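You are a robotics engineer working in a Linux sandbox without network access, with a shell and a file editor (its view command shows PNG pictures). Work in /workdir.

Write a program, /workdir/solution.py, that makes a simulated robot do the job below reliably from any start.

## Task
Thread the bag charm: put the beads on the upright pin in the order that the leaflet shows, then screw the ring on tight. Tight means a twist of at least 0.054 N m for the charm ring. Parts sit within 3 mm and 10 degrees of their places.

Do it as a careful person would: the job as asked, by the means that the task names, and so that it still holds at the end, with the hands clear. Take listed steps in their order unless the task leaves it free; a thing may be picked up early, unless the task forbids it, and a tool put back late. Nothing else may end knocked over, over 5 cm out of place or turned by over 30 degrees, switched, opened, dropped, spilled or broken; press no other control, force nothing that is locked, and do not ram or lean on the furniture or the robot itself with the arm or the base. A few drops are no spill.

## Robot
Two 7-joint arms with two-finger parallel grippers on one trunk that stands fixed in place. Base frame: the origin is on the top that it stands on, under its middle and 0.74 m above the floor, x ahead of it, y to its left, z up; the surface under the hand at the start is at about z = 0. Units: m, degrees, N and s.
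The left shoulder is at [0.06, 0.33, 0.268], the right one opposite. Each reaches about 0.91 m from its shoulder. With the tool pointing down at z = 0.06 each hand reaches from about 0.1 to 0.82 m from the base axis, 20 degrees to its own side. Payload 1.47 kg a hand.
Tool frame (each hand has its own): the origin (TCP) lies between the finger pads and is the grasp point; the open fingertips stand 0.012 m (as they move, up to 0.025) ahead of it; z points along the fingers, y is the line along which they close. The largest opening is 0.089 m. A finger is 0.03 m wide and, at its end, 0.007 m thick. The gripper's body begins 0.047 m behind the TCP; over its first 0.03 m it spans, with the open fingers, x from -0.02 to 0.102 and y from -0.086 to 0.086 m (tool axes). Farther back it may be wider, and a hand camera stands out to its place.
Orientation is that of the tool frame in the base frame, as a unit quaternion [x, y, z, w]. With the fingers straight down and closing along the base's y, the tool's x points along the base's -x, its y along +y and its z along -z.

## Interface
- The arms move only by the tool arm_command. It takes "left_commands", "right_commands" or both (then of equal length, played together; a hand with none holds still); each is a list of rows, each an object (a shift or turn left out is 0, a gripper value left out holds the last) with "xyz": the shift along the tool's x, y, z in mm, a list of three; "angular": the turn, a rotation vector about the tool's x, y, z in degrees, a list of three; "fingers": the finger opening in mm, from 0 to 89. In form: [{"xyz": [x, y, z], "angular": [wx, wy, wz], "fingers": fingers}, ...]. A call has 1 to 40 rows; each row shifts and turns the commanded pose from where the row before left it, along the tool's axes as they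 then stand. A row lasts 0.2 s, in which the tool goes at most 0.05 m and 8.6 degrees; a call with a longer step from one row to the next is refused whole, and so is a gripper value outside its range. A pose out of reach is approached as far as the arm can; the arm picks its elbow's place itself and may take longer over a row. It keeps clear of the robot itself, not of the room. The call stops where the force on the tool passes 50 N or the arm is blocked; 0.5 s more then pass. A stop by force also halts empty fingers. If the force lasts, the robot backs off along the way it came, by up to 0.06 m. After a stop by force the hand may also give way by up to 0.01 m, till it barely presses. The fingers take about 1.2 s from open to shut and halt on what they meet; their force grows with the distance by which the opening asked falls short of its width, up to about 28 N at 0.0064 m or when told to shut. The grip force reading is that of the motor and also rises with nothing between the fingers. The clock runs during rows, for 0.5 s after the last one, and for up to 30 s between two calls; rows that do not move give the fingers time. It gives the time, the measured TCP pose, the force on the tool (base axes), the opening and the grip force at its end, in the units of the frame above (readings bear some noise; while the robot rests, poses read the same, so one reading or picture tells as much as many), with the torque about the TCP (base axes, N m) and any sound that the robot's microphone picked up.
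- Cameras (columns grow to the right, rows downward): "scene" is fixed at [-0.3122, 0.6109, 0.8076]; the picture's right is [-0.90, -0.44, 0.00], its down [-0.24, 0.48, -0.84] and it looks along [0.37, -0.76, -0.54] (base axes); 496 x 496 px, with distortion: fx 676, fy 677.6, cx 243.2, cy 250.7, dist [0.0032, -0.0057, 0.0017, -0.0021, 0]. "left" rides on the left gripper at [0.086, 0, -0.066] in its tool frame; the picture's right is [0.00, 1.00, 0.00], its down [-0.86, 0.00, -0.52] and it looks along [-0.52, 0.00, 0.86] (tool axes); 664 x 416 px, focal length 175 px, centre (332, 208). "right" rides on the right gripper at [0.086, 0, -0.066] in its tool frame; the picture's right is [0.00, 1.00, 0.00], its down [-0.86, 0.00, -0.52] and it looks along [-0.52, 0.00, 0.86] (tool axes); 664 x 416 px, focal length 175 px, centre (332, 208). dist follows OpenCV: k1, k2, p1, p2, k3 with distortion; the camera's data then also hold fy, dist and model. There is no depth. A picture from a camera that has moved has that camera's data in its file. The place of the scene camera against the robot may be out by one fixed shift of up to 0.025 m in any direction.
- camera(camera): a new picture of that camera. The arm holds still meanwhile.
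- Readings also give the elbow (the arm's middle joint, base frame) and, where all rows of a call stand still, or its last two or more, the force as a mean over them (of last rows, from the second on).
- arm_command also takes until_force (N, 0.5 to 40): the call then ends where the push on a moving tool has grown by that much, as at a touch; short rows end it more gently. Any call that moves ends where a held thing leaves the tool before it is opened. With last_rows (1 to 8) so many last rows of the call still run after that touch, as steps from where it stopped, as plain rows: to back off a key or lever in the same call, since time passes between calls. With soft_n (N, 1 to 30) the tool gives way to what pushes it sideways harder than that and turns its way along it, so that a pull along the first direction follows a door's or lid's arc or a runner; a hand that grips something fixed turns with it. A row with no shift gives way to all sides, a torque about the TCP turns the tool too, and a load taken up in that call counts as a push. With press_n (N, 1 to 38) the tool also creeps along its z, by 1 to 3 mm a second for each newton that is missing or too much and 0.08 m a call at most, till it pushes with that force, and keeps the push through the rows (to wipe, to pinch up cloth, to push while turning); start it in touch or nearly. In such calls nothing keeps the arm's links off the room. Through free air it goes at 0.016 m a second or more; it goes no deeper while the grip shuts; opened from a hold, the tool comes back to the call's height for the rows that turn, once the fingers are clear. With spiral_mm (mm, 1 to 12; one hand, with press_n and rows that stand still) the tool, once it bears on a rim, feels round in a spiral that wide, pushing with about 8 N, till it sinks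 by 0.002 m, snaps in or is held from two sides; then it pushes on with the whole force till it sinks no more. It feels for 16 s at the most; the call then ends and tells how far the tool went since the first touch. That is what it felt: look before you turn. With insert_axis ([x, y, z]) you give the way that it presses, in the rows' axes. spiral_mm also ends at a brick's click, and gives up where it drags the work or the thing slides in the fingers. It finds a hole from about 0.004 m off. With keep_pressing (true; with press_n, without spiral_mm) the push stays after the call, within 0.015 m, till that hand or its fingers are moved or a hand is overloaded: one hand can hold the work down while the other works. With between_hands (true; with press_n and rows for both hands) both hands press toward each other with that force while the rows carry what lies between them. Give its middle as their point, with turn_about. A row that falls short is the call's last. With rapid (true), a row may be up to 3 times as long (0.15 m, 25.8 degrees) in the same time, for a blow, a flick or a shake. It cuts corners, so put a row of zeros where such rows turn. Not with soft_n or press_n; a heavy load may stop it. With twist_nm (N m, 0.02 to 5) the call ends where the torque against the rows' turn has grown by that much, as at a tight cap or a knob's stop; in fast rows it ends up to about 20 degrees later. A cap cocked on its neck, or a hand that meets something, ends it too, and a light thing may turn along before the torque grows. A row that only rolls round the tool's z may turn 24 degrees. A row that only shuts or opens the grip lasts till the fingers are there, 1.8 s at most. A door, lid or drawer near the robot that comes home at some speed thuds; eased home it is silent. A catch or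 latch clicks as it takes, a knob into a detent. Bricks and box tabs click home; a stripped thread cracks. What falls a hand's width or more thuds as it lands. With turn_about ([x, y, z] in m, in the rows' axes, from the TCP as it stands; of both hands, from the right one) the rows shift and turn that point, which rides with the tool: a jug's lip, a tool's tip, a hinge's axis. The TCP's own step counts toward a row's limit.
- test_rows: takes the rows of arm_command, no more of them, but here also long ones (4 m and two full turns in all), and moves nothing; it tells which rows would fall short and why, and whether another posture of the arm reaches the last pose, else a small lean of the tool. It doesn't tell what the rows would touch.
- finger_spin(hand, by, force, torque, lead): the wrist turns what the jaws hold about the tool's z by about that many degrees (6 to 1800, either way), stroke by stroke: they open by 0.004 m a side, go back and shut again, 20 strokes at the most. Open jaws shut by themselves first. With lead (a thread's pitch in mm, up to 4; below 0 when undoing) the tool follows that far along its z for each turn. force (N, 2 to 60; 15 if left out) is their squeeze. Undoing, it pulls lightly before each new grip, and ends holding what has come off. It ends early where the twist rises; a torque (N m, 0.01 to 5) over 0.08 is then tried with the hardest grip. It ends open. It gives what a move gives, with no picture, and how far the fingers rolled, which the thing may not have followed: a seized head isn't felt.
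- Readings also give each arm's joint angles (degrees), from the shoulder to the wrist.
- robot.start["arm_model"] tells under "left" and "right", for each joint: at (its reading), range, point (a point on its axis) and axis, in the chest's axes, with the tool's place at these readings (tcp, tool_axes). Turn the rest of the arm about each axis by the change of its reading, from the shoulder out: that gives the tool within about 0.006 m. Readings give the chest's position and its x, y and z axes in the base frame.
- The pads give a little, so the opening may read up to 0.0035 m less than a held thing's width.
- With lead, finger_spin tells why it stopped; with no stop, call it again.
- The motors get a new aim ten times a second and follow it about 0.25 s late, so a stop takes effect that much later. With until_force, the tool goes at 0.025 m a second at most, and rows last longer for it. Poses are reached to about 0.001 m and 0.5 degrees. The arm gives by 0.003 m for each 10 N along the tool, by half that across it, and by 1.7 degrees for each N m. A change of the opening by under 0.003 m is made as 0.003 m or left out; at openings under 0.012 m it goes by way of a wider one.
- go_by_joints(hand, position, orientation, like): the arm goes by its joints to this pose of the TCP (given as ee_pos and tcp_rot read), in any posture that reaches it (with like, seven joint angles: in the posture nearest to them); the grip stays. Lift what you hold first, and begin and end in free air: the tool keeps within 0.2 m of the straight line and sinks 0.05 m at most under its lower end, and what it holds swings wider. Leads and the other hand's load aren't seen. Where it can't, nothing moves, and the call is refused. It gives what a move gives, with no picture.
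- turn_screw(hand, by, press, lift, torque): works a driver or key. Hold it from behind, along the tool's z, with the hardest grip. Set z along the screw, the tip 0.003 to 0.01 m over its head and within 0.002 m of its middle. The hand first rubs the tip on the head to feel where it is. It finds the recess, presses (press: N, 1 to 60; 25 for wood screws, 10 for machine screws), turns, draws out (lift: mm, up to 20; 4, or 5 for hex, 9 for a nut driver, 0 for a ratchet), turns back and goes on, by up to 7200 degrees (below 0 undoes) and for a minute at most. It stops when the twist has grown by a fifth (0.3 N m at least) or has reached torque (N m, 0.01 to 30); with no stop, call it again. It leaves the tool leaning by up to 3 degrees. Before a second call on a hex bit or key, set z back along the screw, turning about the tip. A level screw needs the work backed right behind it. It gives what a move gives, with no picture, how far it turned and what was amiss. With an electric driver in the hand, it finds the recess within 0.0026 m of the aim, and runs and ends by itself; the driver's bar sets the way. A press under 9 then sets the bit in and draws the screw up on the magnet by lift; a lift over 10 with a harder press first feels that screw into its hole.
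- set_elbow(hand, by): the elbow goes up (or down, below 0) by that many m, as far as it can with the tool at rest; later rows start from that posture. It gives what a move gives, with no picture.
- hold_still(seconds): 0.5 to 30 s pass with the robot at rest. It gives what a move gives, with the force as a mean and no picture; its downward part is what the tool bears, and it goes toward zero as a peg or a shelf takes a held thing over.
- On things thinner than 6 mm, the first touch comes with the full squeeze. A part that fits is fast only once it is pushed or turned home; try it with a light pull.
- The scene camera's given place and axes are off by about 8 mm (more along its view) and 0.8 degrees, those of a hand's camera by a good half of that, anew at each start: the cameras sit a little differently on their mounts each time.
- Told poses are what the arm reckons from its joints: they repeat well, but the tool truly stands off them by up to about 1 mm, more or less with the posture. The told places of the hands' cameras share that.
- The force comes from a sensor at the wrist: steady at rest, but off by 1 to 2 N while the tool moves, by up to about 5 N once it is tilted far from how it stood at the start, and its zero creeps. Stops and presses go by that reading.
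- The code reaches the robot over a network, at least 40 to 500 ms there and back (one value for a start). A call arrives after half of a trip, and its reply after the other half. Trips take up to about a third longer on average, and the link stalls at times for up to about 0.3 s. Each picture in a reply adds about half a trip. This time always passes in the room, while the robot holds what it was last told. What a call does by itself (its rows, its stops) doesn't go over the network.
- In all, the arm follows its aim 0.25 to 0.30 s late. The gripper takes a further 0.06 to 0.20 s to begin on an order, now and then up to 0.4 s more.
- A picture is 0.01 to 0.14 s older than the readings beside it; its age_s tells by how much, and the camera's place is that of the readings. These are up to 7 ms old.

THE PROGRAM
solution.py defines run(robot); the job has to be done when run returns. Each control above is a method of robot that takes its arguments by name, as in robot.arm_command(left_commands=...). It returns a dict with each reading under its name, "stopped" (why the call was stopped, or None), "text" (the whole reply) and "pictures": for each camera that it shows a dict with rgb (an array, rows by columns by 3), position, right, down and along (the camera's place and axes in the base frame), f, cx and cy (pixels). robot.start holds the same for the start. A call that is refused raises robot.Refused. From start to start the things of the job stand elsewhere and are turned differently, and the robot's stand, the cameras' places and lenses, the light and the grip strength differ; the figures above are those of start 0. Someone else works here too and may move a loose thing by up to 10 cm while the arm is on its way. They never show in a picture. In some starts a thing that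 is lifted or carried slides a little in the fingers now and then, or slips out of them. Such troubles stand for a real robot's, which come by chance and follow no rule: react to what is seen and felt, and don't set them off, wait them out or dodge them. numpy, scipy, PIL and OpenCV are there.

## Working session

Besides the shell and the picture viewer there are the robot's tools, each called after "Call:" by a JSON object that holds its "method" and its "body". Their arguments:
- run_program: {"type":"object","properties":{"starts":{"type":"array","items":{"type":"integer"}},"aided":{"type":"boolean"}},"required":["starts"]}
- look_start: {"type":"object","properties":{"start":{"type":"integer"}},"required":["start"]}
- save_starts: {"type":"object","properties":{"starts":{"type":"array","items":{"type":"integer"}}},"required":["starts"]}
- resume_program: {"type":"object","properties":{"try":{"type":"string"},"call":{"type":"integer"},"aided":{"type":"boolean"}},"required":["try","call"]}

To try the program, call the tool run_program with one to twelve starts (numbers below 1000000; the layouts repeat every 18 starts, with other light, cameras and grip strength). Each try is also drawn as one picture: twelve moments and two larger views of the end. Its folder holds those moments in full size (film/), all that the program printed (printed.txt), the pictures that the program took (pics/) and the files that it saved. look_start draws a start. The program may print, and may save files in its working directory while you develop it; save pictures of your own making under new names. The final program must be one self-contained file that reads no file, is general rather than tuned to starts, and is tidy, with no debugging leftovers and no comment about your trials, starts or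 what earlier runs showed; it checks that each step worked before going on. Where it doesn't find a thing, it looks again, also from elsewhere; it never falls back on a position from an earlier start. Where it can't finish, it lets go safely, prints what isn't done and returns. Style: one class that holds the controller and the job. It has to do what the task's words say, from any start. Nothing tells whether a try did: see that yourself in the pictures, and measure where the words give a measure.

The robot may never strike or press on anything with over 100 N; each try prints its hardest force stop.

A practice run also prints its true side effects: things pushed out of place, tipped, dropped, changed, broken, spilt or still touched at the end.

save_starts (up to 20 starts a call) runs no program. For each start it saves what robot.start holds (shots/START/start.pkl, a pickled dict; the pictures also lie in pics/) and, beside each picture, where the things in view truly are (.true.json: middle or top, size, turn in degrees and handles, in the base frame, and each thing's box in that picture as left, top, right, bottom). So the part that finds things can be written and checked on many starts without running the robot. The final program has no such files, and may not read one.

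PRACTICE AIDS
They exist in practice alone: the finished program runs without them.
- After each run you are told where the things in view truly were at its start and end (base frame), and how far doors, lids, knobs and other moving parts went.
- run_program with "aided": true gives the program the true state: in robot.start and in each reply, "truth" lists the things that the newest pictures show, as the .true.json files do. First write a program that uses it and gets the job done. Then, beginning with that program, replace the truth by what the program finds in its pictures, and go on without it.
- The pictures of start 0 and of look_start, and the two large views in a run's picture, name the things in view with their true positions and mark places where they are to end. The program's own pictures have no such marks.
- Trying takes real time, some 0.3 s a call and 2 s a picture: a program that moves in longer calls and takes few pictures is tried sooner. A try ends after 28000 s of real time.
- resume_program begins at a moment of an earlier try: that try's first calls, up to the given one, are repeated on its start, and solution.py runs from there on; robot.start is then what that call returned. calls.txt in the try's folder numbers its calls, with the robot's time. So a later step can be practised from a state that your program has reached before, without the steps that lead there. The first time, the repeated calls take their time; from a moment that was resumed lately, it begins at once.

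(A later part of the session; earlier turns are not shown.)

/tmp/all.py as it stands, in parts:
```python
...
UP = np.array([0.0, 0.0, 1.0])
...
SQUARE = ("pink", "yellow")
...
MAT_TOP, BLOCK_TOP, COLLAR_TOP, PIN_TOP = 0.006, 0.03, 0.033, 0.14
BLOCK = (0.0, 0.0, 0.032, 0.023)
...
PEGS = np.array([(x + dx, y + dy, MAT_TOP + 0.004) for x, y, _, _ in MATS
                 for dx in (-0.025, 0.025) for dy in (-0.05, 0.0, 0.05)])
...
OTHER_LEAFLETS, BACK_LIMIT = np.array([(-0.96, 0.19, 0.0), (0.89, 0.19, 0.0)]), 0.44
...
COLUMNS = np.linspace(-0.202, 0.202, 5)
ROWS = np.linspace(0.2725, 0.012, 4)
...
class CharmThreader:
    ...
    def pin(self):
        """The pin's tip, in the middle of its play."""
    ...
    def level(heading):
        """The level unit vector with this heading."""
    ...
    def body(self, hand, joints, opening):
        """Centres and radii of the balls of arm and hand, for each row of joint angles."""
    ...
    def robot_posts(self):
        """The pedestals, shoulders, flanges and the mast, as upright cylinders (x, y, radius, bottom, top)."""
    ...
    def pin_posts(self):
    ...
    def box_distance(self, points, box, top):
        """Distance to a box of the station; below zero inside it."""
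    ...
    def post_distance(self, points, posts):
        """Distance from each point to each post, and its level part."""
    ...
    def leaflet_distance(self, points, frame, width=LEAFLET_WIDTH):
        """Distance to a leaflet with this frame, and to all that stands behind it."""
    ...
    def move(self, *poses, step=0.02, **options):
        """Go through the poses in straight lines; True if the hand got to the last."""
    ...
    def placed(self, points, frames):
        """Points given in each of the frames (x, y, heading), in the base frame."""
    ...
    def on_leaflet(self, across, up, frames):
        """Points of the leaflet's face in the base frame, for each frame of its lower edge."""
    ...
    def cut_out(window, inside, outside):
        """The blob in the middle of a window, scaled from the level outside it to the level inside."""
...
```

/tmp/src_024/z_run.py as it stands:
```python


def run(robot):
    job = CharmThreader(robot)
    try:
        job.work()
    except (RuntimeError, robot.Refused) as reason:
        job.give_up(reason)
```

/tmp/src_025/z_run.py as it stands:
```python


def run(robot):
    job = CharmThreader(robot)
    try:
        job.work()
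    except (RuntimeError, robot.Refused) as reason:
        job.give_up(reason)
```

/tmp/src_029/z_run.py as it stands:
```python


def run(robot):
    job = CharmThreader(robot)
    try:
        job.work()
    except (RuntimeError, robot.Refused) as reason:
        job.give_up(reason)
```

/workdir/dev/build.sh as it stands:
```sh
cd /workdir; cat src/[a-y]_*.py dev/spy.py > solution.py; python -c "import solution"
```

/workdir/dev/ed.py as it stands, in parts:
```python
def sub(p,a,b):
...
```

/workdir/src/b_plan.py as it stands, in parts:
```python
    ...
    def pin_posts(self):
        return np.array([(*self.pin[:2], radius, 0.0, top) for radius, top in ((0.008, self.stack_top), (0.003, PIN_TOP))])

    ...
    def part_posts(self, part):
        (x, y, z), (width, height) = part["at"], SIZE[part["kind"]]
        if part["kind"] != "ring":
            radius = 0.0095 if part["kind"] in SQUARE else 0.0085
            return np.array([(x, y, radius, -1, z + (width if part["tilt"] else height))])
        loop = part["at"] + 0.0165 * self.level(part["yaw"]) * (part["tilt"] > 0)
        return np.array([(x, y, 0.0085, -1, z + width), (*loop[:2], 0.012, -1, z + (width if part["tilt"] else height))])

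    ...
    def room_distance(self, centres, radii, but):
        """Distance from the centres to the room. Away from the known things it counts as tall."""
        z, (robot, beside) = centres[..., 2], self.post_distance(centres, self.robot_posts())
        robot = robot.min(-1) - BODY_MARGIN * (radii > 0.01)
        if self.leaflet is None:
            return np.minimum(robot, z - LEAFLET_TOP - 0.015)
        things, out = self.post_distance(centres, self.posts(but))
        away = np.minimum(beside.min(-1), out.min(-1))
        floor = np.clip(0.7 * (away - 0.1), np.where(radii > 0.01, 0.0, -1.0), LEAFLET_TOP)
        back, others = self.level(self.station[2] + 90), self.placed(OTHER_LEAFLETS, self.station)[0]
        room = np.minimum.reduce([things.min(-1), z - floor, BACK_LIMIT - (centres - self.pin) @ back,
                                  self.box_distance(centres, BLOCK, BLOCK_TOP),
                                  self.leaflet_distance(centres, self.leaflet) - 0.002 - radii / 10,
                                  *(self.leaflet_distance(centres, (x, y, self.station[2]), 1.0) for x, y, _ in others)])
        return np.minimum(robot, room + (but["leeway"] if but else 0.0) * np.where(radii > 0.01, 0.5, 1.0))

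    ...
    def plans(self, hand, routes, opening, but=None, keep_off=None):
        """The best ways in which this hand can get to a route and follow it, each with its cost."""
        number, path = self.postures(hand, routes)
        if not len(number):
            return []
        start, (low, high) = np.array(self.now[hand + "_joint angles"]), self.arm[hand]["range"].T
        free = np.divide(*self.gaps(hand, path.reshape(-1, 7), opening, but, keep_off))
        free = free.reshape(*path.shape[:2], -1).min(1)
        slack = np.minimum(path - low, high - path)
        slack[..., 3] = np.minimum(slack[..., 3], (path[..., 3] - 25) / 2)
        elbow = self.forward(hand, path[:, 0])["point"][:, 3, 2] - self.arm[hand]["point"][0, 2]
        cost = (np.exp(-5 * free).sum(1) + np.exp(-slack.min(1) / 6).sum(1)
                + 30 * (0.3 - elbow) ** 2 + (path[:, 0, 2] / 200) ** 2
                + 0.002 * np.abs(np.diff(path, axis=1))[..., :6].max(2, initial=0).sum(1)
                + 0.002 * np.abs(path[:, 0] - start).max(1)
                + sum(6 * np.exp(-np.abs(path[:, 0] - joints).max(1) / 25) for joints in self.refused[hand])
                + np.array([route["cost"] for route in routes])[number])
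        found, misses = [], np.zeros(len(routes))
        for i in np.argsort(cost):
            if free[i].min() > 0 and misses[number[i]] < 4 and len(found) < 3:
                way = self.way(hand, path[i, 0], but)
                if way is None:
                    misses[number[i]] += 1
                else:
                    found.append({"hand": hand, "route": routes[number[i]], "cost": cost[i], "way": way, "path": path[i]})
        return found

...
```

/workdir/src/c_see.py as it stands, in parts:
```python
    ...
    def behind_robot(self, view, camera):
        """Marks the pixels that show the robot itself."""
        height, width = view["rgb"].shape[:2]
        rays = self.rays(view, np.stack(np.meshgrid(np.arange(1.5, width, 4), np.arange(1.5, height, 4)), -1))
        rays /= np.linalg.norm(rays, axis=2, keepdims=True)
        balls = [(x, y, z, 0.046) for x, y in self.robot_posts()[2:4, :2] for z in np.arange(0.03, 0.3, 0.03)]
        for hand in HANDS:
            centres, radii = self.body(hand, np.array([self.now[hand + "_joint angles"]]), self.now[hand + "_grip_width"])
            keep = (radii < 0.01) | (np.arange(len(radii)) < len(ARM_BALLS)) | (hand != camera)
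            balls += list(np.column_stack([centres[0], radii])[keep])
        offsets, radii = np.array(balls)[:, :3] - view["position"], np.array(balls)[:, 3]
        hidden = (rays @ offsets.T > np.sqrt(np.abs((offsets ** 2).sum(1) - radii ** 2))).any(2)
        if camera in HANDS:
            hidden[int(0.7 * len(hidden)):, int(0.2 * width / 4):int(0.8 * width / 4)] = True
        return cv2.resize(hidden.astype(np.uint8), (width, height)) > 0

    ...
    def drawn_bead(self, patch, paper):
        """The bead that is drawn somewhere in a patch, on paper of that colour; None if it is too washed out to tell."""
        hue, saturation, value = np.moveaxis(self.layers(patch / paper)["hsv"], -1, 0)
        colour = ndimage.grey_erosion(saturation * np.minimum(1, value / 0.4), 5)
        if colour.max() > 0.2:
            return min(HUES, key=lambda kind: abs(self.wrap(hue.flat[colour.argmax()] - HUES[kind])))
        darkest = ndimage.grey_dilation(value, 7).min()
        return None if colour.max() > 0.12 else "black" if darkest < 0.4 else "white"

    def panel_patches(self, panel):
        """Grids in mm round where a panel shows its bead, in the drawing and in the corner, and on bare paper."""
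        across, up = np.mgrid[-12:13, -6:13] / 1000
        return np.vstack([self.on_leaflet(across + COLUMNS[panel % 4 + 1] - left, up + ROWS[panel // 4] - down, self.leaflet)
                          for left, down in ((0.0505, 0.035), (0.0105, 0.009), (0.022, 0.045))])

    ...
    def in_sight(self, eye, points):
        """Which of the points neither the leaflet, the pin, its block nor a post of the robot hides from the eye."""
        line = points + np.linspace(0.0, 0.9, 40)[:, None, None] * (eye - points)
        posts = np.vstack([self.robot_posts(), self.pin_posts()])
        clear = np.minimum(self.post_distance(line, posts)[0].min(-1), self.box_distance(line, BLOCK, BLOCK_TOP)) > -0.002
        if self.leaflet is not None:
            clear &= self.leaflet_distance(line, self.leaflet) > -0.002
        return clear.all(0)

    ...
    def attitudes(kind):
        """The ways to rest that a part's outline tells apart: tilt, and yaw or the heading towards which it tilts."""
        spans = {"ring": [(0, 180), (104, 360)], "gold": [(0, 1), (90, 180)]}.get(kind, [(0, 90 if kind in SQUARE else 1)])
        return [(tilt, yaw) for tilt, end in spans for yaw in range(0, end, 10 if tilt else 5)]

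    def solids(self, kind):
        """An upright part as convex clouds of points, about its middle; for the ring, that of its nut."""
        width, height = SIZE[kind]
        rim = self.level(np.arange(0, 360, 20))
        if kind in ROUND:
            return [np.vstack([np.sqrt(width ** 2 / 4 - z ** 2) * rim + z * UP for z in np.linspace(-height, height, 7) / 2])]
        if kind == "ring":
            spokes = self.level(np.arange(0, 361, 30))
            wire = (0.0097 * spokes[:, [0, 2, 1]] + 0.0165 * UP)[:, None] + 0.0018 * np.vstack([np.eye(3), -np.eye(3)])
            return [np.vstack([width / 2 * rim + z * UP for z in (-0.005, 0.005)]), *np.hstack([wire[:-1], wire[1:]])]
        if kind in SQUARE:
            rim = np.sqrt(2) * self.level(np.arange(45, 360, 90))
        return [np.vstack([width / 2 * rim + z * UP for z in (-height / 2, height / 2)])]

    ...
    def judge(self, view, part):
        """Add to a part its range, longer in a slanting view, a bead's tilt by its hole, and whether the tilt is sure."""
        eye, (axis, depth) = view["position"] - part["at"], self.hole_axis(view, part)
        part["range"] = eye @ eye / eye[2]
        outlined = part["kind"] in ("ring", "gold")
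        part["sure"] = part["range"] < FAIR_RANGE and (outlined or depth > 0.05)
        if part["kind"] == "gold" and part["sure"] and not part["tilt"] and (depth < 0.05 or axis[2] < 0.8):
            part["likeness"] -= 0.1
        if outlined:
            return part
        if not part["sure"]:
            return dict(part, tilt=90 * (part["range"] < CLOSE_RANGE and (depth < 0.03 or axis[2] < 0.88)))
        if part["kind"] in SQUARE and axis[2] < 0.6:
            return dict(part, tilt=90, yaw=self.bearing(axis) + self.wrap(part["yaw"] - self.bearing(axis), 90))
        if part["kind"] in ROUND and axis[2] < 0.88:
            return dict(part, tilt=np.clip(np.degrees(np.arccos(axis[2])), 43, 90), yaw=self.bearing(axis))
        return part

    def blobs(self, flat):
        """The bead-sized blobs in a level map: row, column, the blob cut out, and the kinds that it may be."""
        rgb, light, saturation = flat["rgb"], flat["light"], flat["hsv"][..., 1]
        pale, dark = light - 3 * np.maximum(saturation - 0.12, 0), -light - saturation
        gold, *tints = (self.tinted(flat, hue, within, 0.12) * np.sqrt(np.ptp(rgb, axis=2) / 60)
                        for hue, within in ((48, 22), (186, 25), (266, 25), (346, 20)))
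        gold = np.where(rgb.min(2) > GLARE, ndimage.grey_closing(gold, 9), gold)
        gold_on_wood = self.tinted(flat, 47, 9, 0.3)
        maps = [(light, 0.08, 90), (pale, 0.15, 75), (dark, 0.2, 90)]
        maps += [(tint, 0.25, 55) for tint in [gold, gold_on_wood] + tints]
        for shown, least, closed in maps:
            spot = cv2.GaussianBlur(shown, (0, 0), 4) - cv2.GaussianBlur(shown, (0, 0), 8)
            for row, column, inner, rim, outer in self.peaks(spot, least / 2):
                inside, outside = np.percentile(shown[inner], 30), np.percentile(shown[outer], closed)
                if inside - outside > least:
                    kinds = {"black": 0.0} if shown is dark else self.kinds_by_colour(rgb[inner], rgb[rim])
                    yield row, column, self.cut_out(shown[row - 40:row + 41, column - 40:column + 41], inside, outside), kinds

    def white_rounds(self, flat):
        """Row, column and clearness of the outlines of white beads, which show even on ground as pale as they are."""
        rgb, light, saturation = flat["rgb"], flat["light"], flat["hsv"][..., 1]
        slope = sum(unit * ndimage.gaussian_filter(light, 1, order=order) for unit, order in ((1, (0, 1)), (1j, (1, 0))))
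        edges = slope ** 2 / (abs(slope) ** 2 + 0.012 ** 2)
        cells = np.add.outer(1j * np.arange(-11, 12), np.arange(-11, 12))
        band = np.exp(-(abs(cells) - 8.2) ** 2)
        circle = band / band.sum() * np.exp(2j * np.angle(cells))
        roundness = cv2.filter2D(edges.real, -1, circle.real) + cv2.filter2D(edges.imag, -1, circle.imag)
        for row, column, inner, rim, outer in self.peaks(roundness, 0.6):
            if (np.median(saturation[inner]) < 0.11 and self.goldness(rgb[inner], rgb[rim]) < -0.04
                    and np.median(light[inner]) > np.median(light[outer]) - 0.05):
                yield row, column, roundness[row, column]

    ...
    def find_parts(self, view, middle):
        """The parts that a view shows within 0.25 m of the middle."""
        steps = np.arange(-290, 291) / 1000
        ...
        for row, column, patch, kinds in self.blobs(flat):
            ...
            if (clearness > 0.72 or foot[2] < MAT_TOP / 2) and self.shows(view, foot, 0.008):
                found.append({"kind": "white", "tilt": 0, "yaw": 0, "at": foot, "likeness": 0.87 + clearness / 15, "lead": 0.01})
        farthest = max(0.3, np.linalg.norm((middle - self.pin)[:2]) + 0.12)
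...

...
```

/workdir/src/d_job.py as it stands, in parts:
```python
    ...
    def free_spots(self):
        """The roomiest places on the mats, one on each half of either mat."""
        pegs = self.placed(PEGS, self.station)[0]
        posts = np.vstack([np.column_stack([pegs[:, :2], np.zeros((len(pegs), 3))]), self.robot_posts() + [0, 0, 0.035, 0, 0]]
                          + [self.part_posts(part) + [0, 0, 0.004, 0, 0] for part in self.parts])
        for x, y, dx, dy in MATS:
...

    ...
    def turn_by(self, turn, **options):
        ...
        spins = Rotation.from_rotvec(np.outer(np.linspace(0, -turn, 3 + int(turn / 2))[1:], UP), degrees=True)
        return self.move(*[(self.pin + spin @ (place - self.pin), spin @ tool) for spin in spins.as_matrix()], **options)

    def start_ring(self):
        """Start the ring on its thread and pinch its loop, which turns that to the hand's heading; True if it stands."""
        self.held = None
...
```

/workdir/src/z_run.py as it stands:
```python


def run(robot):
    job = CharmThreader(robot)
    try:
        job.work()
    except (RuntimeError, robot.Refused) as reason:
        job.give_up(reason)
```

```bash
cd /workdir; export OMP_NUM_THREADS=1 OPENBLAS_NUM_THREADS=1; cat > /tmp/e.py <<'E'
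exec(open('dev/ed.py').read())
sub(B,"""        return np.array([(*self.pin[:2], radius, 0.0, top) for radius, top in ((0.008, self.stack_top), (0.003, PIN_TOP))])""",
"""        return np.array([(*self.pin[:2], 0.008, 0.0, self.stack_top), (*self.pin[:2], 0.003, 0.0, PIN_TOP)])""")
sub(B,"""        if part["kind"] != "ring":
            radius = 0.0095 if part["kind"] in SQUARE else 0.0085
            return np.array([(x, y, radius, -1, z + (width if part["tilt"] else height))])
""","""        top = z + (width if part["tilt"] else height)
        if part["kind"] != "ring":
            return np.array([(x, y, 0.0095 if part["kind"] in SQUARE else 0.0085, -1, top)])
""")
sub(B,"""(*loop[:2], 0.012, -1, z + (width if part["tilt"] else height))])""","""(*loop[:2], 0.012, -1, top)])""")
sub(B,"""        back, others = self.level(self.station[2] + 90), self.placed(OTHER_LEAFLETS, self.station)[0]
""","""        back = self.level(self.station[2] + 90)
        others = [(x, y, self.station[2]) for x, y, _ in self.placed(OTHER_LEAFLETS, self.station)[0]]
""")
sub(B,"""*(self.leaflet_distance(centres, (x, y, self.station[2]), 1.0) for x, y, _ in others)])""","""*(self.leaflet_distance(centres, frame, 1.0) for frame in others)])""")
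sub(B,"""found.append({"hand": hand, "route": routes[number[i]], "cost": cost[i], "way": way, "path": path[i]})""",
"""found.append(dict(hand=hand, route=routes[number[i]], cost=cost[i], way=way, path=path[i]))""")
sub(C,"""            centres, radii = self.body(hand, np.array([self.now[hand + "_joint angles"]]), self.now[hand + "_grip_width"])
""","""            joints, opening = self.now[hand + "_joint angles"], self.now[hand + "_grip_width"]
            centres, radii = self.body(hand, np.array([joints]), opening)
""")
sub(C,"The bead that is drawn somewhere in a patch, on paper of that colour; None if it is too washed out to tell.","The bead drawn somewhere in a patch, on paper of that colour; None if it is too washed out to tell.")
sub(C,"""        across, up = np.mgrid[-12:13, -6:13] / 1000
        return np.vstack([self.on_leaflet(across + COLUMNS[panel % 4 + 1] - left, up + ROWS[panel // 4] - down, self.leaflet)
""","""        (across, up), right, top = np.mgrid[-12:13, -6:13] / 1000, COLUMNS[panel % 4 + 1], ROWS[panel // 4]
        return np.vstack([self.on_leaflet(across + right - left, up + top - down, self.leaflet)
""")
sub(C,"""        posts = np.vstack([self.robot_posts(), self.pin_posts()])
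        clear = np.minimum(self.post_distance(line, posts)[0].min(-1), self.box_distance(line, BLOCK, BLOCK_TOP)) > -0.002
""","""        posts, _ = self.post_distance(line, np.vstack([self.robot_posts(), self.pin_posts()]))
        clear = np.minimum(posts.min(-1), self.box_distance(line, BLOCK, BLOCK_TOP)) > -0.002
""")
sub(C,"""        spans = {"ring": [(0, 180), (104, 360)], "gold": [(0, 1), (90, 180)]}.get(kind, [(0, 90 if kind in SQUARE else 1)])
""","""        upright = [(0, 90 if kind in SQUARE else 1)]
        spans = {"ring": [(0, 180), (104, 360)], "gold": [(0, 1), (90, 180)]}.get(kind, upright)
""")
sub(C,"""            return [np.vstack([np.sqrt(width ** 2 / 4 - z ** 2) * rim + z * UP for z in np.linspace(-height, height, 7) / 2])]
""","""            levels = np.linspace(-height / 2, height / 2, 7)
            return [np.vstack([np.sqrt(width ** 2 / 4 - z ** 2) * rim + z * UP for z in levels])]
""")
sub(C,"Add to a part its range, longer in a slanting view, a bead's tilt by its hole, and whether the tilt is sure.","Add to a part its range, longer in a slanting view, a bead's tilt by its hole, and whether that is sure.")
sub(C,"""                    yield row, column, self.cut_out(shown[row - 40:row + 41, column - 40:column + 41], inside, outside), kinds
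""","""                    window = shown[row - 40:row + 41, column - 40:column + 41]
                    yield row, column, self.cut_out(window, inside, outside), kinds
""")
sub(C,"""        slope = sum(unit * ndimage.gaussian_filter(light, 1, order=order) for unit, order in ((1, (0, 1)), (1j, (1, 0))))
""","""        slope = ndimage.gaussian_filter(light, 1, order=(0, 1)) + 1j * ndimage.gaussian_filter(light, 1, order=(1, 0))
""")
sub(C,"""found.append({"kind": "white", "tilt": 0, "yaw": 0, "at": foot, "likeness": 0.87 + clearness / 15, "lead": 0.01})""",
"""found.append(dict(kind="white", tilt=0, yaw=0, at=foot, likeness=0.87 + clearness / 15, lead=0.01))""")
sub(D,"""        pegs = self.placed(PEGS, self.station)[0]
        posts = np.vstack([np.column_stack([pegs[:, :2], np.zeros((len(pegs), 3))]), self.robot_posts() + [0, 0, 0.035, 0, 0]]
""","""        pegs = [(x, y, 0.0, 0.0, 0.0) for x, y, _ in self.placed(PEGS, self.station)[0]]
        posts = np.vstack([pegs, self.robot_posts() + [0, 0, 0.035, 0, 0]]
""")
sub(D,"""        return self.move(*[(self.pin + spin @ (place - self.pin), spin @ tool) for spin in spins.as_matrix()], **options)
""","""        poses = [(self.pin + spin @ (place - self.pin), spin @ tool) for spin in spins.as_matrix()]
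        return self.move(*poses, **options)
""")
sub(D,"Start the ring on its thread and pinch its loop, which turns that to the hand's heading; True if it stands.","Start the ring on its thread and pinch its loop round to the hand's heading; True if it stands.")
Z='/workdir/src/z_run.py'
sub(Z,"    except (RuntimeError, robot.Refused) as reason:","    except Exception as reason:")
E
python /tmp/e.py; awk 'length>120 {print FILENAME":"FNR": "$0}' src/*.py; sh dev/build.sh; python -c "import solution"; rm -rf /tmp/src_030; cp -r src /tmp/src_030; cd dev; python evalparts.py 029_start28 2>&1 | tail -8
```

```text
  red    n  3 like 0.99/0.99 err 1.0/1.3 tilt 4/4 depth 0.225/0.242 lead 0.030
  lying {}
range 0.3 {'FP black': 1}
  ring   n  1 like 0.98/0.98 err 0.7/0.7 tilt 27/27 depth 0.032/0.032 lead 0.030
  purple n  1 like 0.99/0.99 err 0.8/0.8 tilt 5/5 depth 0.222/0.222 lead 0.030
  lying {}
range 0.45 {}
range 2 {'FP yellow': 1, 'FP gold': 1, 'X ring>gold': 1, 'FP white': 1, 'FP pink': 1}
```

Call:
{"method": "run_program", "body": {"starts": [25,36,38,39,40,41,42,43,44,45,46,47], "aided": true}}

```text
start 25: the program ran to its end; ended at 2258 s after 998 calls; force stops 0; side effects: none; picture: runs/030_start25/film.png
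truly, at the start (base frame, m): gold flat bead middle [0.191, -0.138, 0.01], turned -89.0 degrees; teal round bead middle [0.124, -0.398, 0.013], turned -85.0 degrees; white round bead middle [0.116, -0.154, 0.013], turned -85.0 degrees; pink square bead middle [0.215, -0.44, 0.013], turned -78.0 degrees; purple round bead middle [0.116, -0.193, 0.013], turned -95.0 degrees; white round bead middle [0.161, -0.38, 0.013], turned -99.0 degrees; red round bead middle [0.191, -0.189, 0.013], turned -90.0 degrees; gold flat bead middle [0.112, -0.434, 0.01], turned -114.0 degrees; charm ring middle [0.199, -0.381, 0.022], turned -79.0 degrees; pink gift box right front ear middle [0.047, -0.776, 0.002], turned to -0.0 degrees (shut 90.0, open 0.0); pink gift box wall top middle [0.156, -0.743, 0.002], turned to -0.0 degrees (shut 90.0, open 0.0); pink gift box inner wall middle [0.156, -0.713, 0.002], turned to -0.0 degrees (shut 90.0, open 0.0); powder compact middle [0.086, -0.62, 0.009], turned -90.0 degrees; bag charm leaflet middle [0.351, -0.198, 0.133], turned -86.0 degrees; pink gift box front wall middle [0.156, -0.774, 0.002], turned to -0.0 degrees (shut 90.0, open 0.0); pink gift box right side middle [0.047, -0.868, 0.002], turned to -0.0 degrees (shut 90.0, open 0.0)
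truly, at the end (base frame, m): gold flat bead middle [0.176, -0.29, 0.128], turned -68.0 degrees; teal round bead middle [0.176, -0.289, 0.048], turned 166.0 degrees; white round bead middle [0.176, -0.29, 0.062], turned -112.0 degrees; pink square bead middle [0.176, -0.289, 0.075], turned 89.0 degrees; purple round bead middle [0.176, -0.289, 0.089], turned -66.0 degrees; white round bead middle [0.176, -0.29, 0.103], turned -63.0 degrees; red round bead middle [0.175, -0.29, 0.117], turned -110.0 degrees; gold flat bead middle [0.176, -0.29, 0.037], turned 105.0 degrees; charm ring middle [0.176, -0.29, 0.15], turned 61.0 degrees; bag charm leaflet middle [0.351, -0.198, 0.133], turned -86.0 degrees; black round bead middle [0.156, -0.19, 0.013], turned -90.0 degrees; yellow square bead middle [0.156, -0.44, 0.013], turned -90.0 degrees; mascara carton middle [0.206, -0.62, 0.009], turned -87.0 degrees; pink gift box left front ear middle [0.265, -0.776, 0.002], turned to -0.0 degrees (shut 90.0, open 0.0); gift box leaflet middle [0.475, -0.91, 0.133], turned -90.0 degrees; powder compact middle [0.086, -0.62, 0.009], turned -90.0 degrees
truly, parts that move: pink gift box right front ear turns from 90 (shut) to 0 (open) degrees: -0 at the start, -0 to -0 on the way, -0 at the end; pink gift box wall top turns from 90 (shut) to 0 (open) degrees: -0 at the start, -0 to -0 on the way, -0 at the end; pink gift box inner wall turns from 90 (shut) to 0 (open) degrees: -0 at the start, -0 to -0 on the way, -0 at the end; pink gift box front wall turns from 90 (shut) to 0 (open) degrees: -0 at the start, -0 to -0 on the way, -0 at the end; pink gift box right side turns from 90 (shut) to 0 (open) degrees: -0 at the start, -0 to -0 on the way, -0 at the end; pink gift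 box left front ear turns from 90 (shut) to 0 (open) degrees: -0 at the start, -0 to -0 on the way, -0 at the end; pink gift box left side turns from 90 (shut) to 0 (open) degrees: -0 at the start, -0 to -0 on the way, -0 at the end; pink gift box left back ear turns from 90 (shut) to 0 (open) degrees: 0 at the start, 0 to 0 on the way, 0 at the end
3 looks True 11 parts
[SLIP gold thread/swing w0.0] [search gold 2] [no gold m3 t90/? x1] gold r 1 ; [no teal m2 t0/0] [move teal l66 t0/0] [SLIP teal put_down/swing w0.0] [search teal 2] [no teal m2 t90/67] [move teal l60 t74/67 x4] [no teal m1 t43/43] [move teal l32 t43/43] teal l 1 ; white r 1 ; [no pink m2 t0/0] [no pink TRIED m2 t0/0] pink r 1 ; purple l 1 ; white r 1 ; red l 1 ; [move gold l10 t90/90] [SLIP gold put_down w0.0] [search gold 1] [SLIP gold pick w0.0] [search gold 54] [SLIP gold pick w0.0] [search gold 2] gold r 1 ; ring r 1 ; s16:0.07 s17:0.09 s18:0.23 Done: the beads are on the pin, and the ring bore a twist of 0.23 N m.
DONE 2257.7 wall 3292 cpu 206

start 36: the program ran to its end; ended at 1044 s after 432 calls; force stops 0; side effects: none; picture: runs/030_start36/film.png
truly, at the start (base frame, m): gold flat bead middle [0.217, -0.149, 0.01], turned -92.0 degrees; teal round bead middle [0.118, -0.395, 0.013], turned -93.0 degrees; pink square bead middle [0.216, -0.449, 0.013], turned -86.0 degrees; white round bead middle [0.153, -0.41, 0.013], turned -89.0 degrees; red round bead middle [0.192, -0.203, 0.013], turned -90.0 degrees; gold flat bead middle [0.119, -0.446, 0.01], turned -70.0 degrees; charm ring middle [0.202, -0.399, 0.022], turned -103.0 degrees; pink gift box right front ear middle [0.047, -0.776, 0.002], turned to -0.0 degrees (shut 90.0, open 0.0); pink gift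 box wall top middle [0.156, -0.743, 0.002], turned to -0.0 degrees (shut 90.0, open 0.0); pink gift box inner wall middle [0.156, -0.713, 0.002], turned to -0.0 degrees (shut 90.0, open 0.0); powder compact middle [0.086, -0.62, 0.009], turned -90.0 degrees; pink gift box front wall middle [0.156, -0.774, 0.002], turned to -0.0 degrees (shut 90.0, open 0.0); pink gift box right side middle [0.047, -0.868, 0.002], turned to -0.0 degrees (shut 90.0, open 0.0); bag charm leaflet middle [0.419, -0.29, 0.133], turned -90.0 degrees; mascara carton middle [0.206, -0.62, 0.009], turned -87.0 degrees; pink gift box middle [0.156, -0.868, 0.002], turned -180.0 degrees
truly, at the end (base frame, m): teal round bead middle [0.177, -0.29, 0.048], turned -64.0 degrees; white round bead middle [0.177, -0.29, 0.062], turned -100.0 degrees; pink square bead middle [0.176, -0.29, 0.075], turned -3.0 degrees; purple round bead middle [0.176, -0.29, 0.089], turned -94.0 degrees; white round bead middle [0.176, -0.29, 0.103], turned -51.0 degrees; red round bead middle [0.176, -0.29, 0.117], turned -88.0 degrees; gold flat bead middle [0.176, -0.29, 0.128], turned -73.0 degrees; charm ring middle [0.176, -0.29, 0.15], turned -19.0 degrees; black round bead middle [0.156, -0.19, 0.013], turned -90.0 degrees; bag charm leaflet middle [0.419, -0.29, 0.133], turned -90.0 degrees; yellow square bead middle [0.156, -0.44, 0.013], turned -90.0 degrees; mascara carton middle [0.206, -0.62, 0.009], turned -87.0 degrees; powder compact middle [0.086, -0.62, 0.009], turned -90.0 degrees
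truly, parts that move: pink gift box right front ear turns from 90 (shut) to 0 (open) degrees: -0 at the start, -0 to -0 on the way, -0 at the end; pink gift box wall top turns from 90 (shut) to 0 (open) degrees: -0 at the start, -0 to -0 on the way, -0 at the end; pink gift box inner wall turns from 90 (shut) to 0 (open) degrees: -0 at the start, -0 to -0 on the way, -0 at the end; pink gift box front wall turns from 90 (shut) to 0 (open) degrees: -0 at the start, -0 to -0 on the way, -0 at the end; pink gift box right side turns from 90 (shut) to 0 (open) degrees: -0 at the start, -0 to -0 on the way, -0 at the end; pink gift box left front ear turns from 90 (shut) to 0 (open) degrees: -0 at the start, -0 to -0 on the way, -0 at the end
3 looks True 11 parts
gold l 1 ; teal r 1 ; white l 1 ; pink r 1 ; purple l 1 ; white r 1 ; red l 1 ; gold r 1 ; ring r 1 ; s16:0.07 s17:0.08 s18:0.13 Done: the beads are on the pin, and the ring bore a twist of 0.13 N m.
DONE 1043.0 wall 2130 cpu 35

start 38: the program ran to its end; ended at 937 s after 427 calls; force stops 0; side effects: none; picture: runs/030_start38/film.png
truly, at the start (base frame, m): gold flat bead middle [0.196, -0.136, 0.01], turned -89.0 degrees; teal round bead middle [0.121, -0.396, 0.013], turned -89.0 degrees; white round bead middle [0.115, -0.149, 0.013], turned -91.0 degrees; pink square bead middle [0.187, -0.448, 0.013], turned -89.0 degrees; purple round bead middle [0.116, -0.197, 0.013], turned -73.0 degrees; white round bead middle [0.159, -0.402, 0.013], turned -92.0 degrees; red round bead middle [0.188, -0.191, 0.013], turned -87.0 degrees; gold flat bead middle [0.099, -0.435, 0.01], turned -95.0 degrees; charm ring middle [0.199, -0.382, 0.022], turned -63.0 degrees; pink gift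 box right front ear middle [0.047, -0.776, 0.002], turned to -0.0 degrees (shut 90.0, open 0.0); powder compact middle [0.086, -0.62, 0.009], turned -90.0 degrees; pink gift box wall top middle [0.156, -0.743, 0.002], turned to -0.0 degrees (shut 90.0, open 0.0); pink gift box inner wall middle [0.156, -0.713, 0.002], turned to -0.0 degrees (shut 90.0, open 0.0); pink gift box front wall middle [0.156, -0.774, 0.002], turned to -0.0 degrees (shut 90.0, open 0.0); bag charm leaflet middle [0.404, -0.261, 0.133], turned -77.0 degrees; pink gift box right side middle [0.047, -0.868, 0.002], turned to -0.0 degrees (shut 90.0, open 0.0)
truly, at the end (base frame, m): white round bead middle [0.176, -0.29, 0.062], turned -109.0 degrees; pink square bead middle [0.176, -0.29, 0.075], turned -90.0 degrees; purple round bead middle [0.176, -0.29, 0.089], turned -99.0 degrees; white round bead middle [0.177, -0.29, 0.103], turned -52.0 degrees; red round bead middle [0.176, -0.29, 0.117], turned -98.0 degrees; gold flat bead middle [0.176, -0.29, 0.128], turned -86.0 degrees; charm ring middle [0.176, -0.29, 0.15], turned -19.0 degrees; black round bead middle [0.156, -0.19, 0.013], turned -90.0 degrees; bag charm leaflet middle [0.404, -0.261, 0.133], turned -77.0 degrees; yellow square bead middle [0.156, -0.44, 0.013], turned -90.0 degrees; mascara carton middle [0.206, -0.62, 0.009], turned -87.0 degrees; powder compact middle [0.086, -0.62, 0.009], turned -90.0 degrees
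truly, parts that move: pink gift box right front ear turns from 90 (shut) to 0 (open) degrees: -0 at the start, -0 to -0 on the way, -0 at the end; pink gift box wall top turns from 90 (shut) to 0 (open) degrees: -0 at the start, -0 to -0 on the way, -0 at the end; pink gift box inner wall turns from 90 (shut) to 0 (open) degrees: -0 at the start, -0 to -0 on the way, -0 at the end; pink gift box front wall turns from 90 (shut) to 0 (open) degrees: -0 at the start, -0 to -0 on the way, -0 at the end; pink gift box right side turns from 90 (shut) to 0 (open) degrees: -0 at the start, -0 to -0 on the way, -0 at the end; pink gift box left front ear turns from 90 (shut) to 0 (open) degrees: -0 at the start, -0 to -0 on the way, -0 at the end
3 looks True 11 parts
gold r 1 ; [no teal m2 t0/0] teal r 1 ; white r 1 ; [no pink m2 t0/0] pink r 1 ; purple r 1 ; white r 1 ; red r 1 ; gold r 1 ; ring r 1 ; s16:0.05 s17:0.14 Done: the beads are on the pin, and the ring bore a twist of 0.14 N m.
DONE 937.2 wall 1884 cpu 40

start 39: the program ran to its end; ended at 1896 s after 759 calls; force stops 0; side effects: none; picture: runs/030_start39/film.png
truly, at the start (base frame, m): gold flat bead middle [0.214, -0.131, 0.01], turned -91.0 degrees; teal round bead middle [0.096, -0.41, 0.013], turned -90.0 degrees; white round bead middle [0.144, -0.142, 0.013], turned -86.0 degrees; pink square bead middle [0.217, -0.426, 0.013], turned -94.0 degrees; purple round bead middle [0.119, -0.199, 0.013], turned -75.0 degrees; white round bead middle [0.146, -0.39, 0.013], turned -98.0 degrees; red round bead middle [0.202, -0.166, 0.013], turned -89.0 degrees; gold flat bead middle [0.126, -0.424, 0.01], turned -94.0 degrees; charm ring middle [0.194, -0.382, 0.022], turned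 -73.0 degrees; bag charm leaflet middle [0.4, -0.178, 0.133], turned -71.0 degrees; pink gift box right front ear middle [0.047, -0.776, 0.002], turned to -0.0 degrees (shut 90.0, open 0.0); powder compact middle [0.086, -0.62, 0.009], turned -90.0 degrees; pink gift box wall top middle [0.156, -0.743, 0.002], turned to -0.0 degrees (shut 90.0, open 0.0); pink gift box inner wall middle [0.156, -0.713, 0.002], turned to -0.0 degrees (shut 90.0, open 0.0); pink gift box front wall middle [0.156, -0.774, 0.002], turned to -0.0 degrees (shut 90.0, open 0.0); pink gift box right side middle [0.047, -0.868, 0.002], turned to -0.0 degrees (shut 90.0, open 0.0)
truly, at the end (base frame, m): gold flat bead middle [0.176, -0.29, 0.037], turned -114.0 degrees; teal round bead middle [0.176, -0.289, 0.048], turned -41.0 degrees; white round bead middle [0.176, -0.29, 0.103], turned 79.0 degrees; pink square bead middle [0.176, -0.289, 0.075], turned -1.0 degrees; purple round bead middle [0.176, -0.29, 0.089], turned -83.0 degrees; white round bead middle [0.176, -0.289, 0.062], turned -69.0 degrees; red round bead middle [0.176, -0.289, 0.117], turned -105.0 degrees; gold flat bead middle [0.176, -0.289, 0.128], turned -14.0 degrees; charm ring middle [0.176, -0.29, 0.15], turned -18.0 degrees; charm pin middle [0.176, -0.29, 0.073], turned -91.0 degrees; black round bead middle [0.155, -0.191, 0.013], turned -92.0 degrees; yellow square bead middle [0.156, -0.44, 0.013], turned -90.0 degrees; bag charm leaflet middle [0.4, -0.178, 0.133], turned -71.0 degrees; mascara carton middle [0.206, -0.62, 0.009], turned -87.0 degrees; powder compact middle [0.086, -0.62, 0.009], turned -90.0 degrees
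truly, parts that move: pink gift box right front ear turns from 90 (shut) to 0 (open) degrees: -0 at the start, -0 to -0 on the way, -0 at the end; pink gift box wall top turns from 90 (shut) to 0 (open) degrees: -0 at the start, -0 to -0 on the way, -0 at the end; pink gift box inner wall turns from 90 (shut) to 0 (open) degrees: -0 at the start, -0 to -0 on the way, -0 at the end; pink gift box front wall turns from 90 (shut) to 0 (open) degrees: -0 at the start, -0 to -0 on the way, -0 at the end; pink gift box right side turns from 90 (shut) to 0 (open) degrees: -0 at the start, -0 to -0 on the way, -0 at the end; pink gift box left front ear turns from 90 (shut) to 0 (open) degrees: -0 at the start, -0 to -0 on the way, -0 at the end
3 looks True 10 parts
gold l 1 ; [search teal 4] teal r 1 ; [SLIP white pick w0.0] [search white 4] white r 1 ; pink r 1 ; purple r 1 ; [search white 2] [no white m2 t90/90] [no white m3 t90/90 x5] [no white m3 t90/90 x5] [search white 4] [move white l66 t90/90] [SLIP white thread/swing w0.0] [search white 2] [no white m2 t90/90] [no white m3 t90/90 x1] [no white m0 t90/90] [search white 4] [move white l32 t90/90] [no white m1 t43/43] [move white l20 t43/43] white l 1 ; red l 1 ; gold r 1 ; ring r 1 ; s17:0.08 s18:0.12 Done: the beads are on the pin, and the ring bore a twist of 0.12 N m.
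DONE 1895.0 wall 2560 cpu 131

start 40: the program ran to its end; ended at 1147 s after 451 calls; force stops 0; side effects: none; picture: runs/030_start40/film.png
truly, at the start (base frame, m): gold flat bead middle [0.204, -0.148, 0.01], turned -84.0 degrees; teal round bead middle [0.096, -0.419, 0.013], turned -66.0 degrees; pink square bead middle [0.186, -0.454, 0.013], turned -89.0 degrees; white round bead middle [0.145, -0.405, 0.013], turned -76.0 degrees; red round bead middle [0.201, -0.198, 0.013], turned -111.0 degrees; gold flat bead middle [0.113, -0.453, 0.01], turned -85.0 degrees; charm ring middle [0.21, -0.405, 0.022], turned -103.0 degrees; bag charm leaflet middle [0.352, -0.212, 0.133], turned -89.0 degrees; pink gift box right front ear middle [0.047, -0.776, 0.002], turned to -0.0 degrees (shut 90.0, open 0.0); powder compact middle [0.086, -0.62, 0.009], turned -90.0 degrees; pink gift box wall top middle [0.156, -0.743, 0.002], turned to -0.0 degrees (shut 90.0, open 0.0); pink gift box inner wall middle [0.156, -0.713, 0.002], turned to -0.0 degrees (shut 90.0, open 0.0); pink gift box front wall middle [0.156, -0.774, 0.002], turned to -0.0 degrees (shut 90.0, open 0.0); pink gift box right side middle [0.047, -0.868, 0.002], turned to -0.0 degrees (shut 90.0, open 0.0); mascara carton middle [0.206, -0.62, 0.009], turned -87.0 degrees; pink gift box middle [0.156, -0.868, 0.002], turned -180.0 degrees
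truly, at the end (base frame, m): teal round bead middle [0.176, -0.29, 0.048], turned 68.0 degrees; white round bead middle [0.176, -0.29, 0.062], turned -60.0 degrees; pink square bead middle [0.175, -0.29, 0.075], turned 89.0 degrees; purple round bead middle [0.176, -0.29, 0.089], turned -42.0 degrees; white round bead middle [0.176, -0.29, 0.103], turned -53.0 degrees; red round bead middle [0.176, -0.29, 0.117], turned -111.0 degrees; gold flat bead middle [0.176, -0.29, 0.128], turned -87.0 degrees; charm ring middle [0.176, -0.29, 0.15], turned 67.0 degrees; bag charm leaflet middle [0.352, -0.212, 0.133], turned -89.0 degrees; black round bead middle [0.156, -0.19, 0.013], turned -90.0 degrees; yellow square bead middle [0.156, -0.44, 0.013], turned -90.0 degrees; mascara carton middle [0.206, -0.62, 0.009], turned -87.0 degrees; powder compact middle [0.086, -0.62, 0.009], turned -90.0 degrees; pink gift box inner wall middle [0.156, -0.713, 0.002], turned to -0.0 degrees (shut 90.0, open 0.0); pink gift box left front ear middle [0.265, -0.776, 0.002], turned to -0.0 degrees (shut 90.0, open 0.0); pink gift box wall top middle [0.156, -0.743, 0.002], turned to -0.0 degrees (shut 90.0, open 0.0)
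truly, parts that move: pink gift box right front ear turns from 90 (shut) to 0 (open) degrees: -0 at the start, -0 to -0 on the way, -0 at the end; pink gift box wall top turns from 90 (shut) to 0 (open) degrees: -0 at the start, -0 to -0 on the way, -0 at the end; pink gift box inner wall turns from 90 (shut) to 0 (open) degrees: -0 at the start, -0 to -0 on the way, -0 at the end; pink gift box front wall turns from 90 (shut) to 0 (open) degrees: -0 at the start, -0 to -0 on the way, -0 at the end; pink gift box right side turns from 90 (shut) to 0 (open) degrees: -0 at the start, -0 to -0 on the way, -0 at the end; pink gift box left front ear turns from 90 (shut) to 0 (open) degrees: -0 at the start, -0 to -0 on the way, -0 at the end; pink gift box right back ear turns from 90 (shut) to 0 (open) degrees: 0 at the start, 0 to 0 on the way, 0 at the end
3 looks True 11 parts
gold l 1 ; teal r 1 ; white l 1 ; pink r 1 ; purple l 1 ; white r 1 ; red l 1 ; gold r 1 ; ring r 2 ; s16:0.08 s17:0.15 Done: the beads are on the pin, and the ring bore a twist of 0.15 N m.
DONE 1146.2 wall 2008 cpu 35

start 41: the program ran to its end; ended at 1070 s after 444 calls; force stops 0; side effects: none; picture: runs/030_start41/film.png
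truly, at the start (base frame, m): gold flat bead middle [0.197, -0.134, 0.01], turned -91.0 degrees; teal round bead middle [0.096, -0.406, 0.013], turned -81.0 degrees; white round bead middle [0.144, -0.152, 0.013], turned -113.0 degrees; pink square bead middle [0.192, -0.447, 0.013], turned -90.0 degrees; purple round bead middle [0.096, -0.183, 0.013], turned -108.0 degrees; white round bead middle [0.164, -0.396, 0.013], turned -84.0 degrees; red round bead middle [0.2, -0.169, 0.013], turned -92.0 degrees; gold flat bead middle [0.107, -0.448, 0.01], turned -91.0 degrees; charm ring middle [0.203, -0.407, 0.022], turned -93.0 degrees; pink gift box right front ear middle [0.047, -0.776, 0.002], turned to -0.0 degrees (shut 90.0, open 0.0); powder compact middle [0.086, -0.62, 0.009], turned -90.0 degrees; pink gift box wall top middle [0.156, -0.743, 0.002], turned to -0.0 degrees (shut 90.0, open 0.0); pink gift box inner wall middle [0.156, -0.713, 0.002], turned to -0.0 degrees (shut 90.0, open 0.0); pink gift box front wall middle [0.156, -0.774, 0.002], turned to -0.0 degrees (shut 90.0, open 0.0); bag charm leaflet middle [0.367, -0.265, 0.133], turned -87.0 degrees; pink gift box right side middle [0.047, -0.868, 0.002], turned to -0.0 degrees (shut 90.0, open 0.0)
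truly, at the end (base frame, m): gold flat bead middle [0.176, -0.29, 0.037], turned -156.0 degrees; teal round bead middle [0.176, -0.29, 0.048], turned -43.0 degrees; white round bead middle [0.176, -0.289, 0.062], turned -104.0 degrees; pink square bead middle [0.176, -0.29, 0.075], turned 88.0 degrees; purple round bead middle [0.176, -0.289, 0.089], turned -37.0 degrees; white round bead middle [0.176, -0.29, 0.103], turned -41.0 degrees; red round bead middle [0.176, -0.29, 0.117], turned -115.0 degrees; gold flat bead middle [0.176, -0.29, 0.128], turned -67.0 degrees; charm ring middle [0.176, -0.29, 0.15], turned 81.0 degrees; charm pin middle [0.176, -0.29, 0.073], turned -91.0 degrees; bag charm leaflet middle [0.367, -0.265, 0.133], turned -87.0 degrees; black round bead middle [0.156, -0.19, 0.013], turned -90.0 degrees; yellow square bead middle [0.156, -0.44, 0.013], turned -90.0 degrees; mascara carton middle [0.206, -0.62, 0.009], turned -87.0 degrees; powder compact middle [0.086, -0.62, 0.009], turned -90.0 degrees
truly, parts that move: pink gift box right front ear turns from 90 (shut) to 0 (open) degrees: -0 at the start, -0 to -0 on the way, -0 at the end; pink gift box wall top turns from 90 (shut) to 0 (open) degrees: -0 at the start, -0 to -0 on the way, -0 at the end; pink gift box inner wall turns from 90 (shut) to 0 (open) degrees: -0 at the start, -0 to -0 on the way, -0 at the end; pink gift box front wall turns from 90 (shut) to 0 (open) degrees: -0 at the start, -0 to -0 on the way, -0 at the end; pink gift box right side turns from 90 (shut) to 0 (open) degrees: -0 at the start, -0 to -0 on the way, -0 at the end; pink gift box left front ear turns from 90 (shut) to 0 (open) degrees: -0 at the start, -0 to -0 on the way, -0 at the end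; pink gift box left side turns from 90 (shut) to 0 (open) degrees: -0 at the start, -0 to -0 on the way, -0 at the end
3 looks True 11 parts
gold l 1 ; teal r 1 ; white l 1 ; [no pink m1 t0/0] pink r 1 ; purple l 1 ; white r 1 ; red l 1 ; gold r 1 ; ring r 1 ; s16:0.07 s17:0.11 Done: the beads are on the pin, and the ring bore a twist of 0.11 N m.
DONE 1069.8 wall 1880 cpu 38

start 42: the program ran to its end; ended at 977 s after 456 calls; force stops 0; side effects: none; picture: runs/030_start42/film.png
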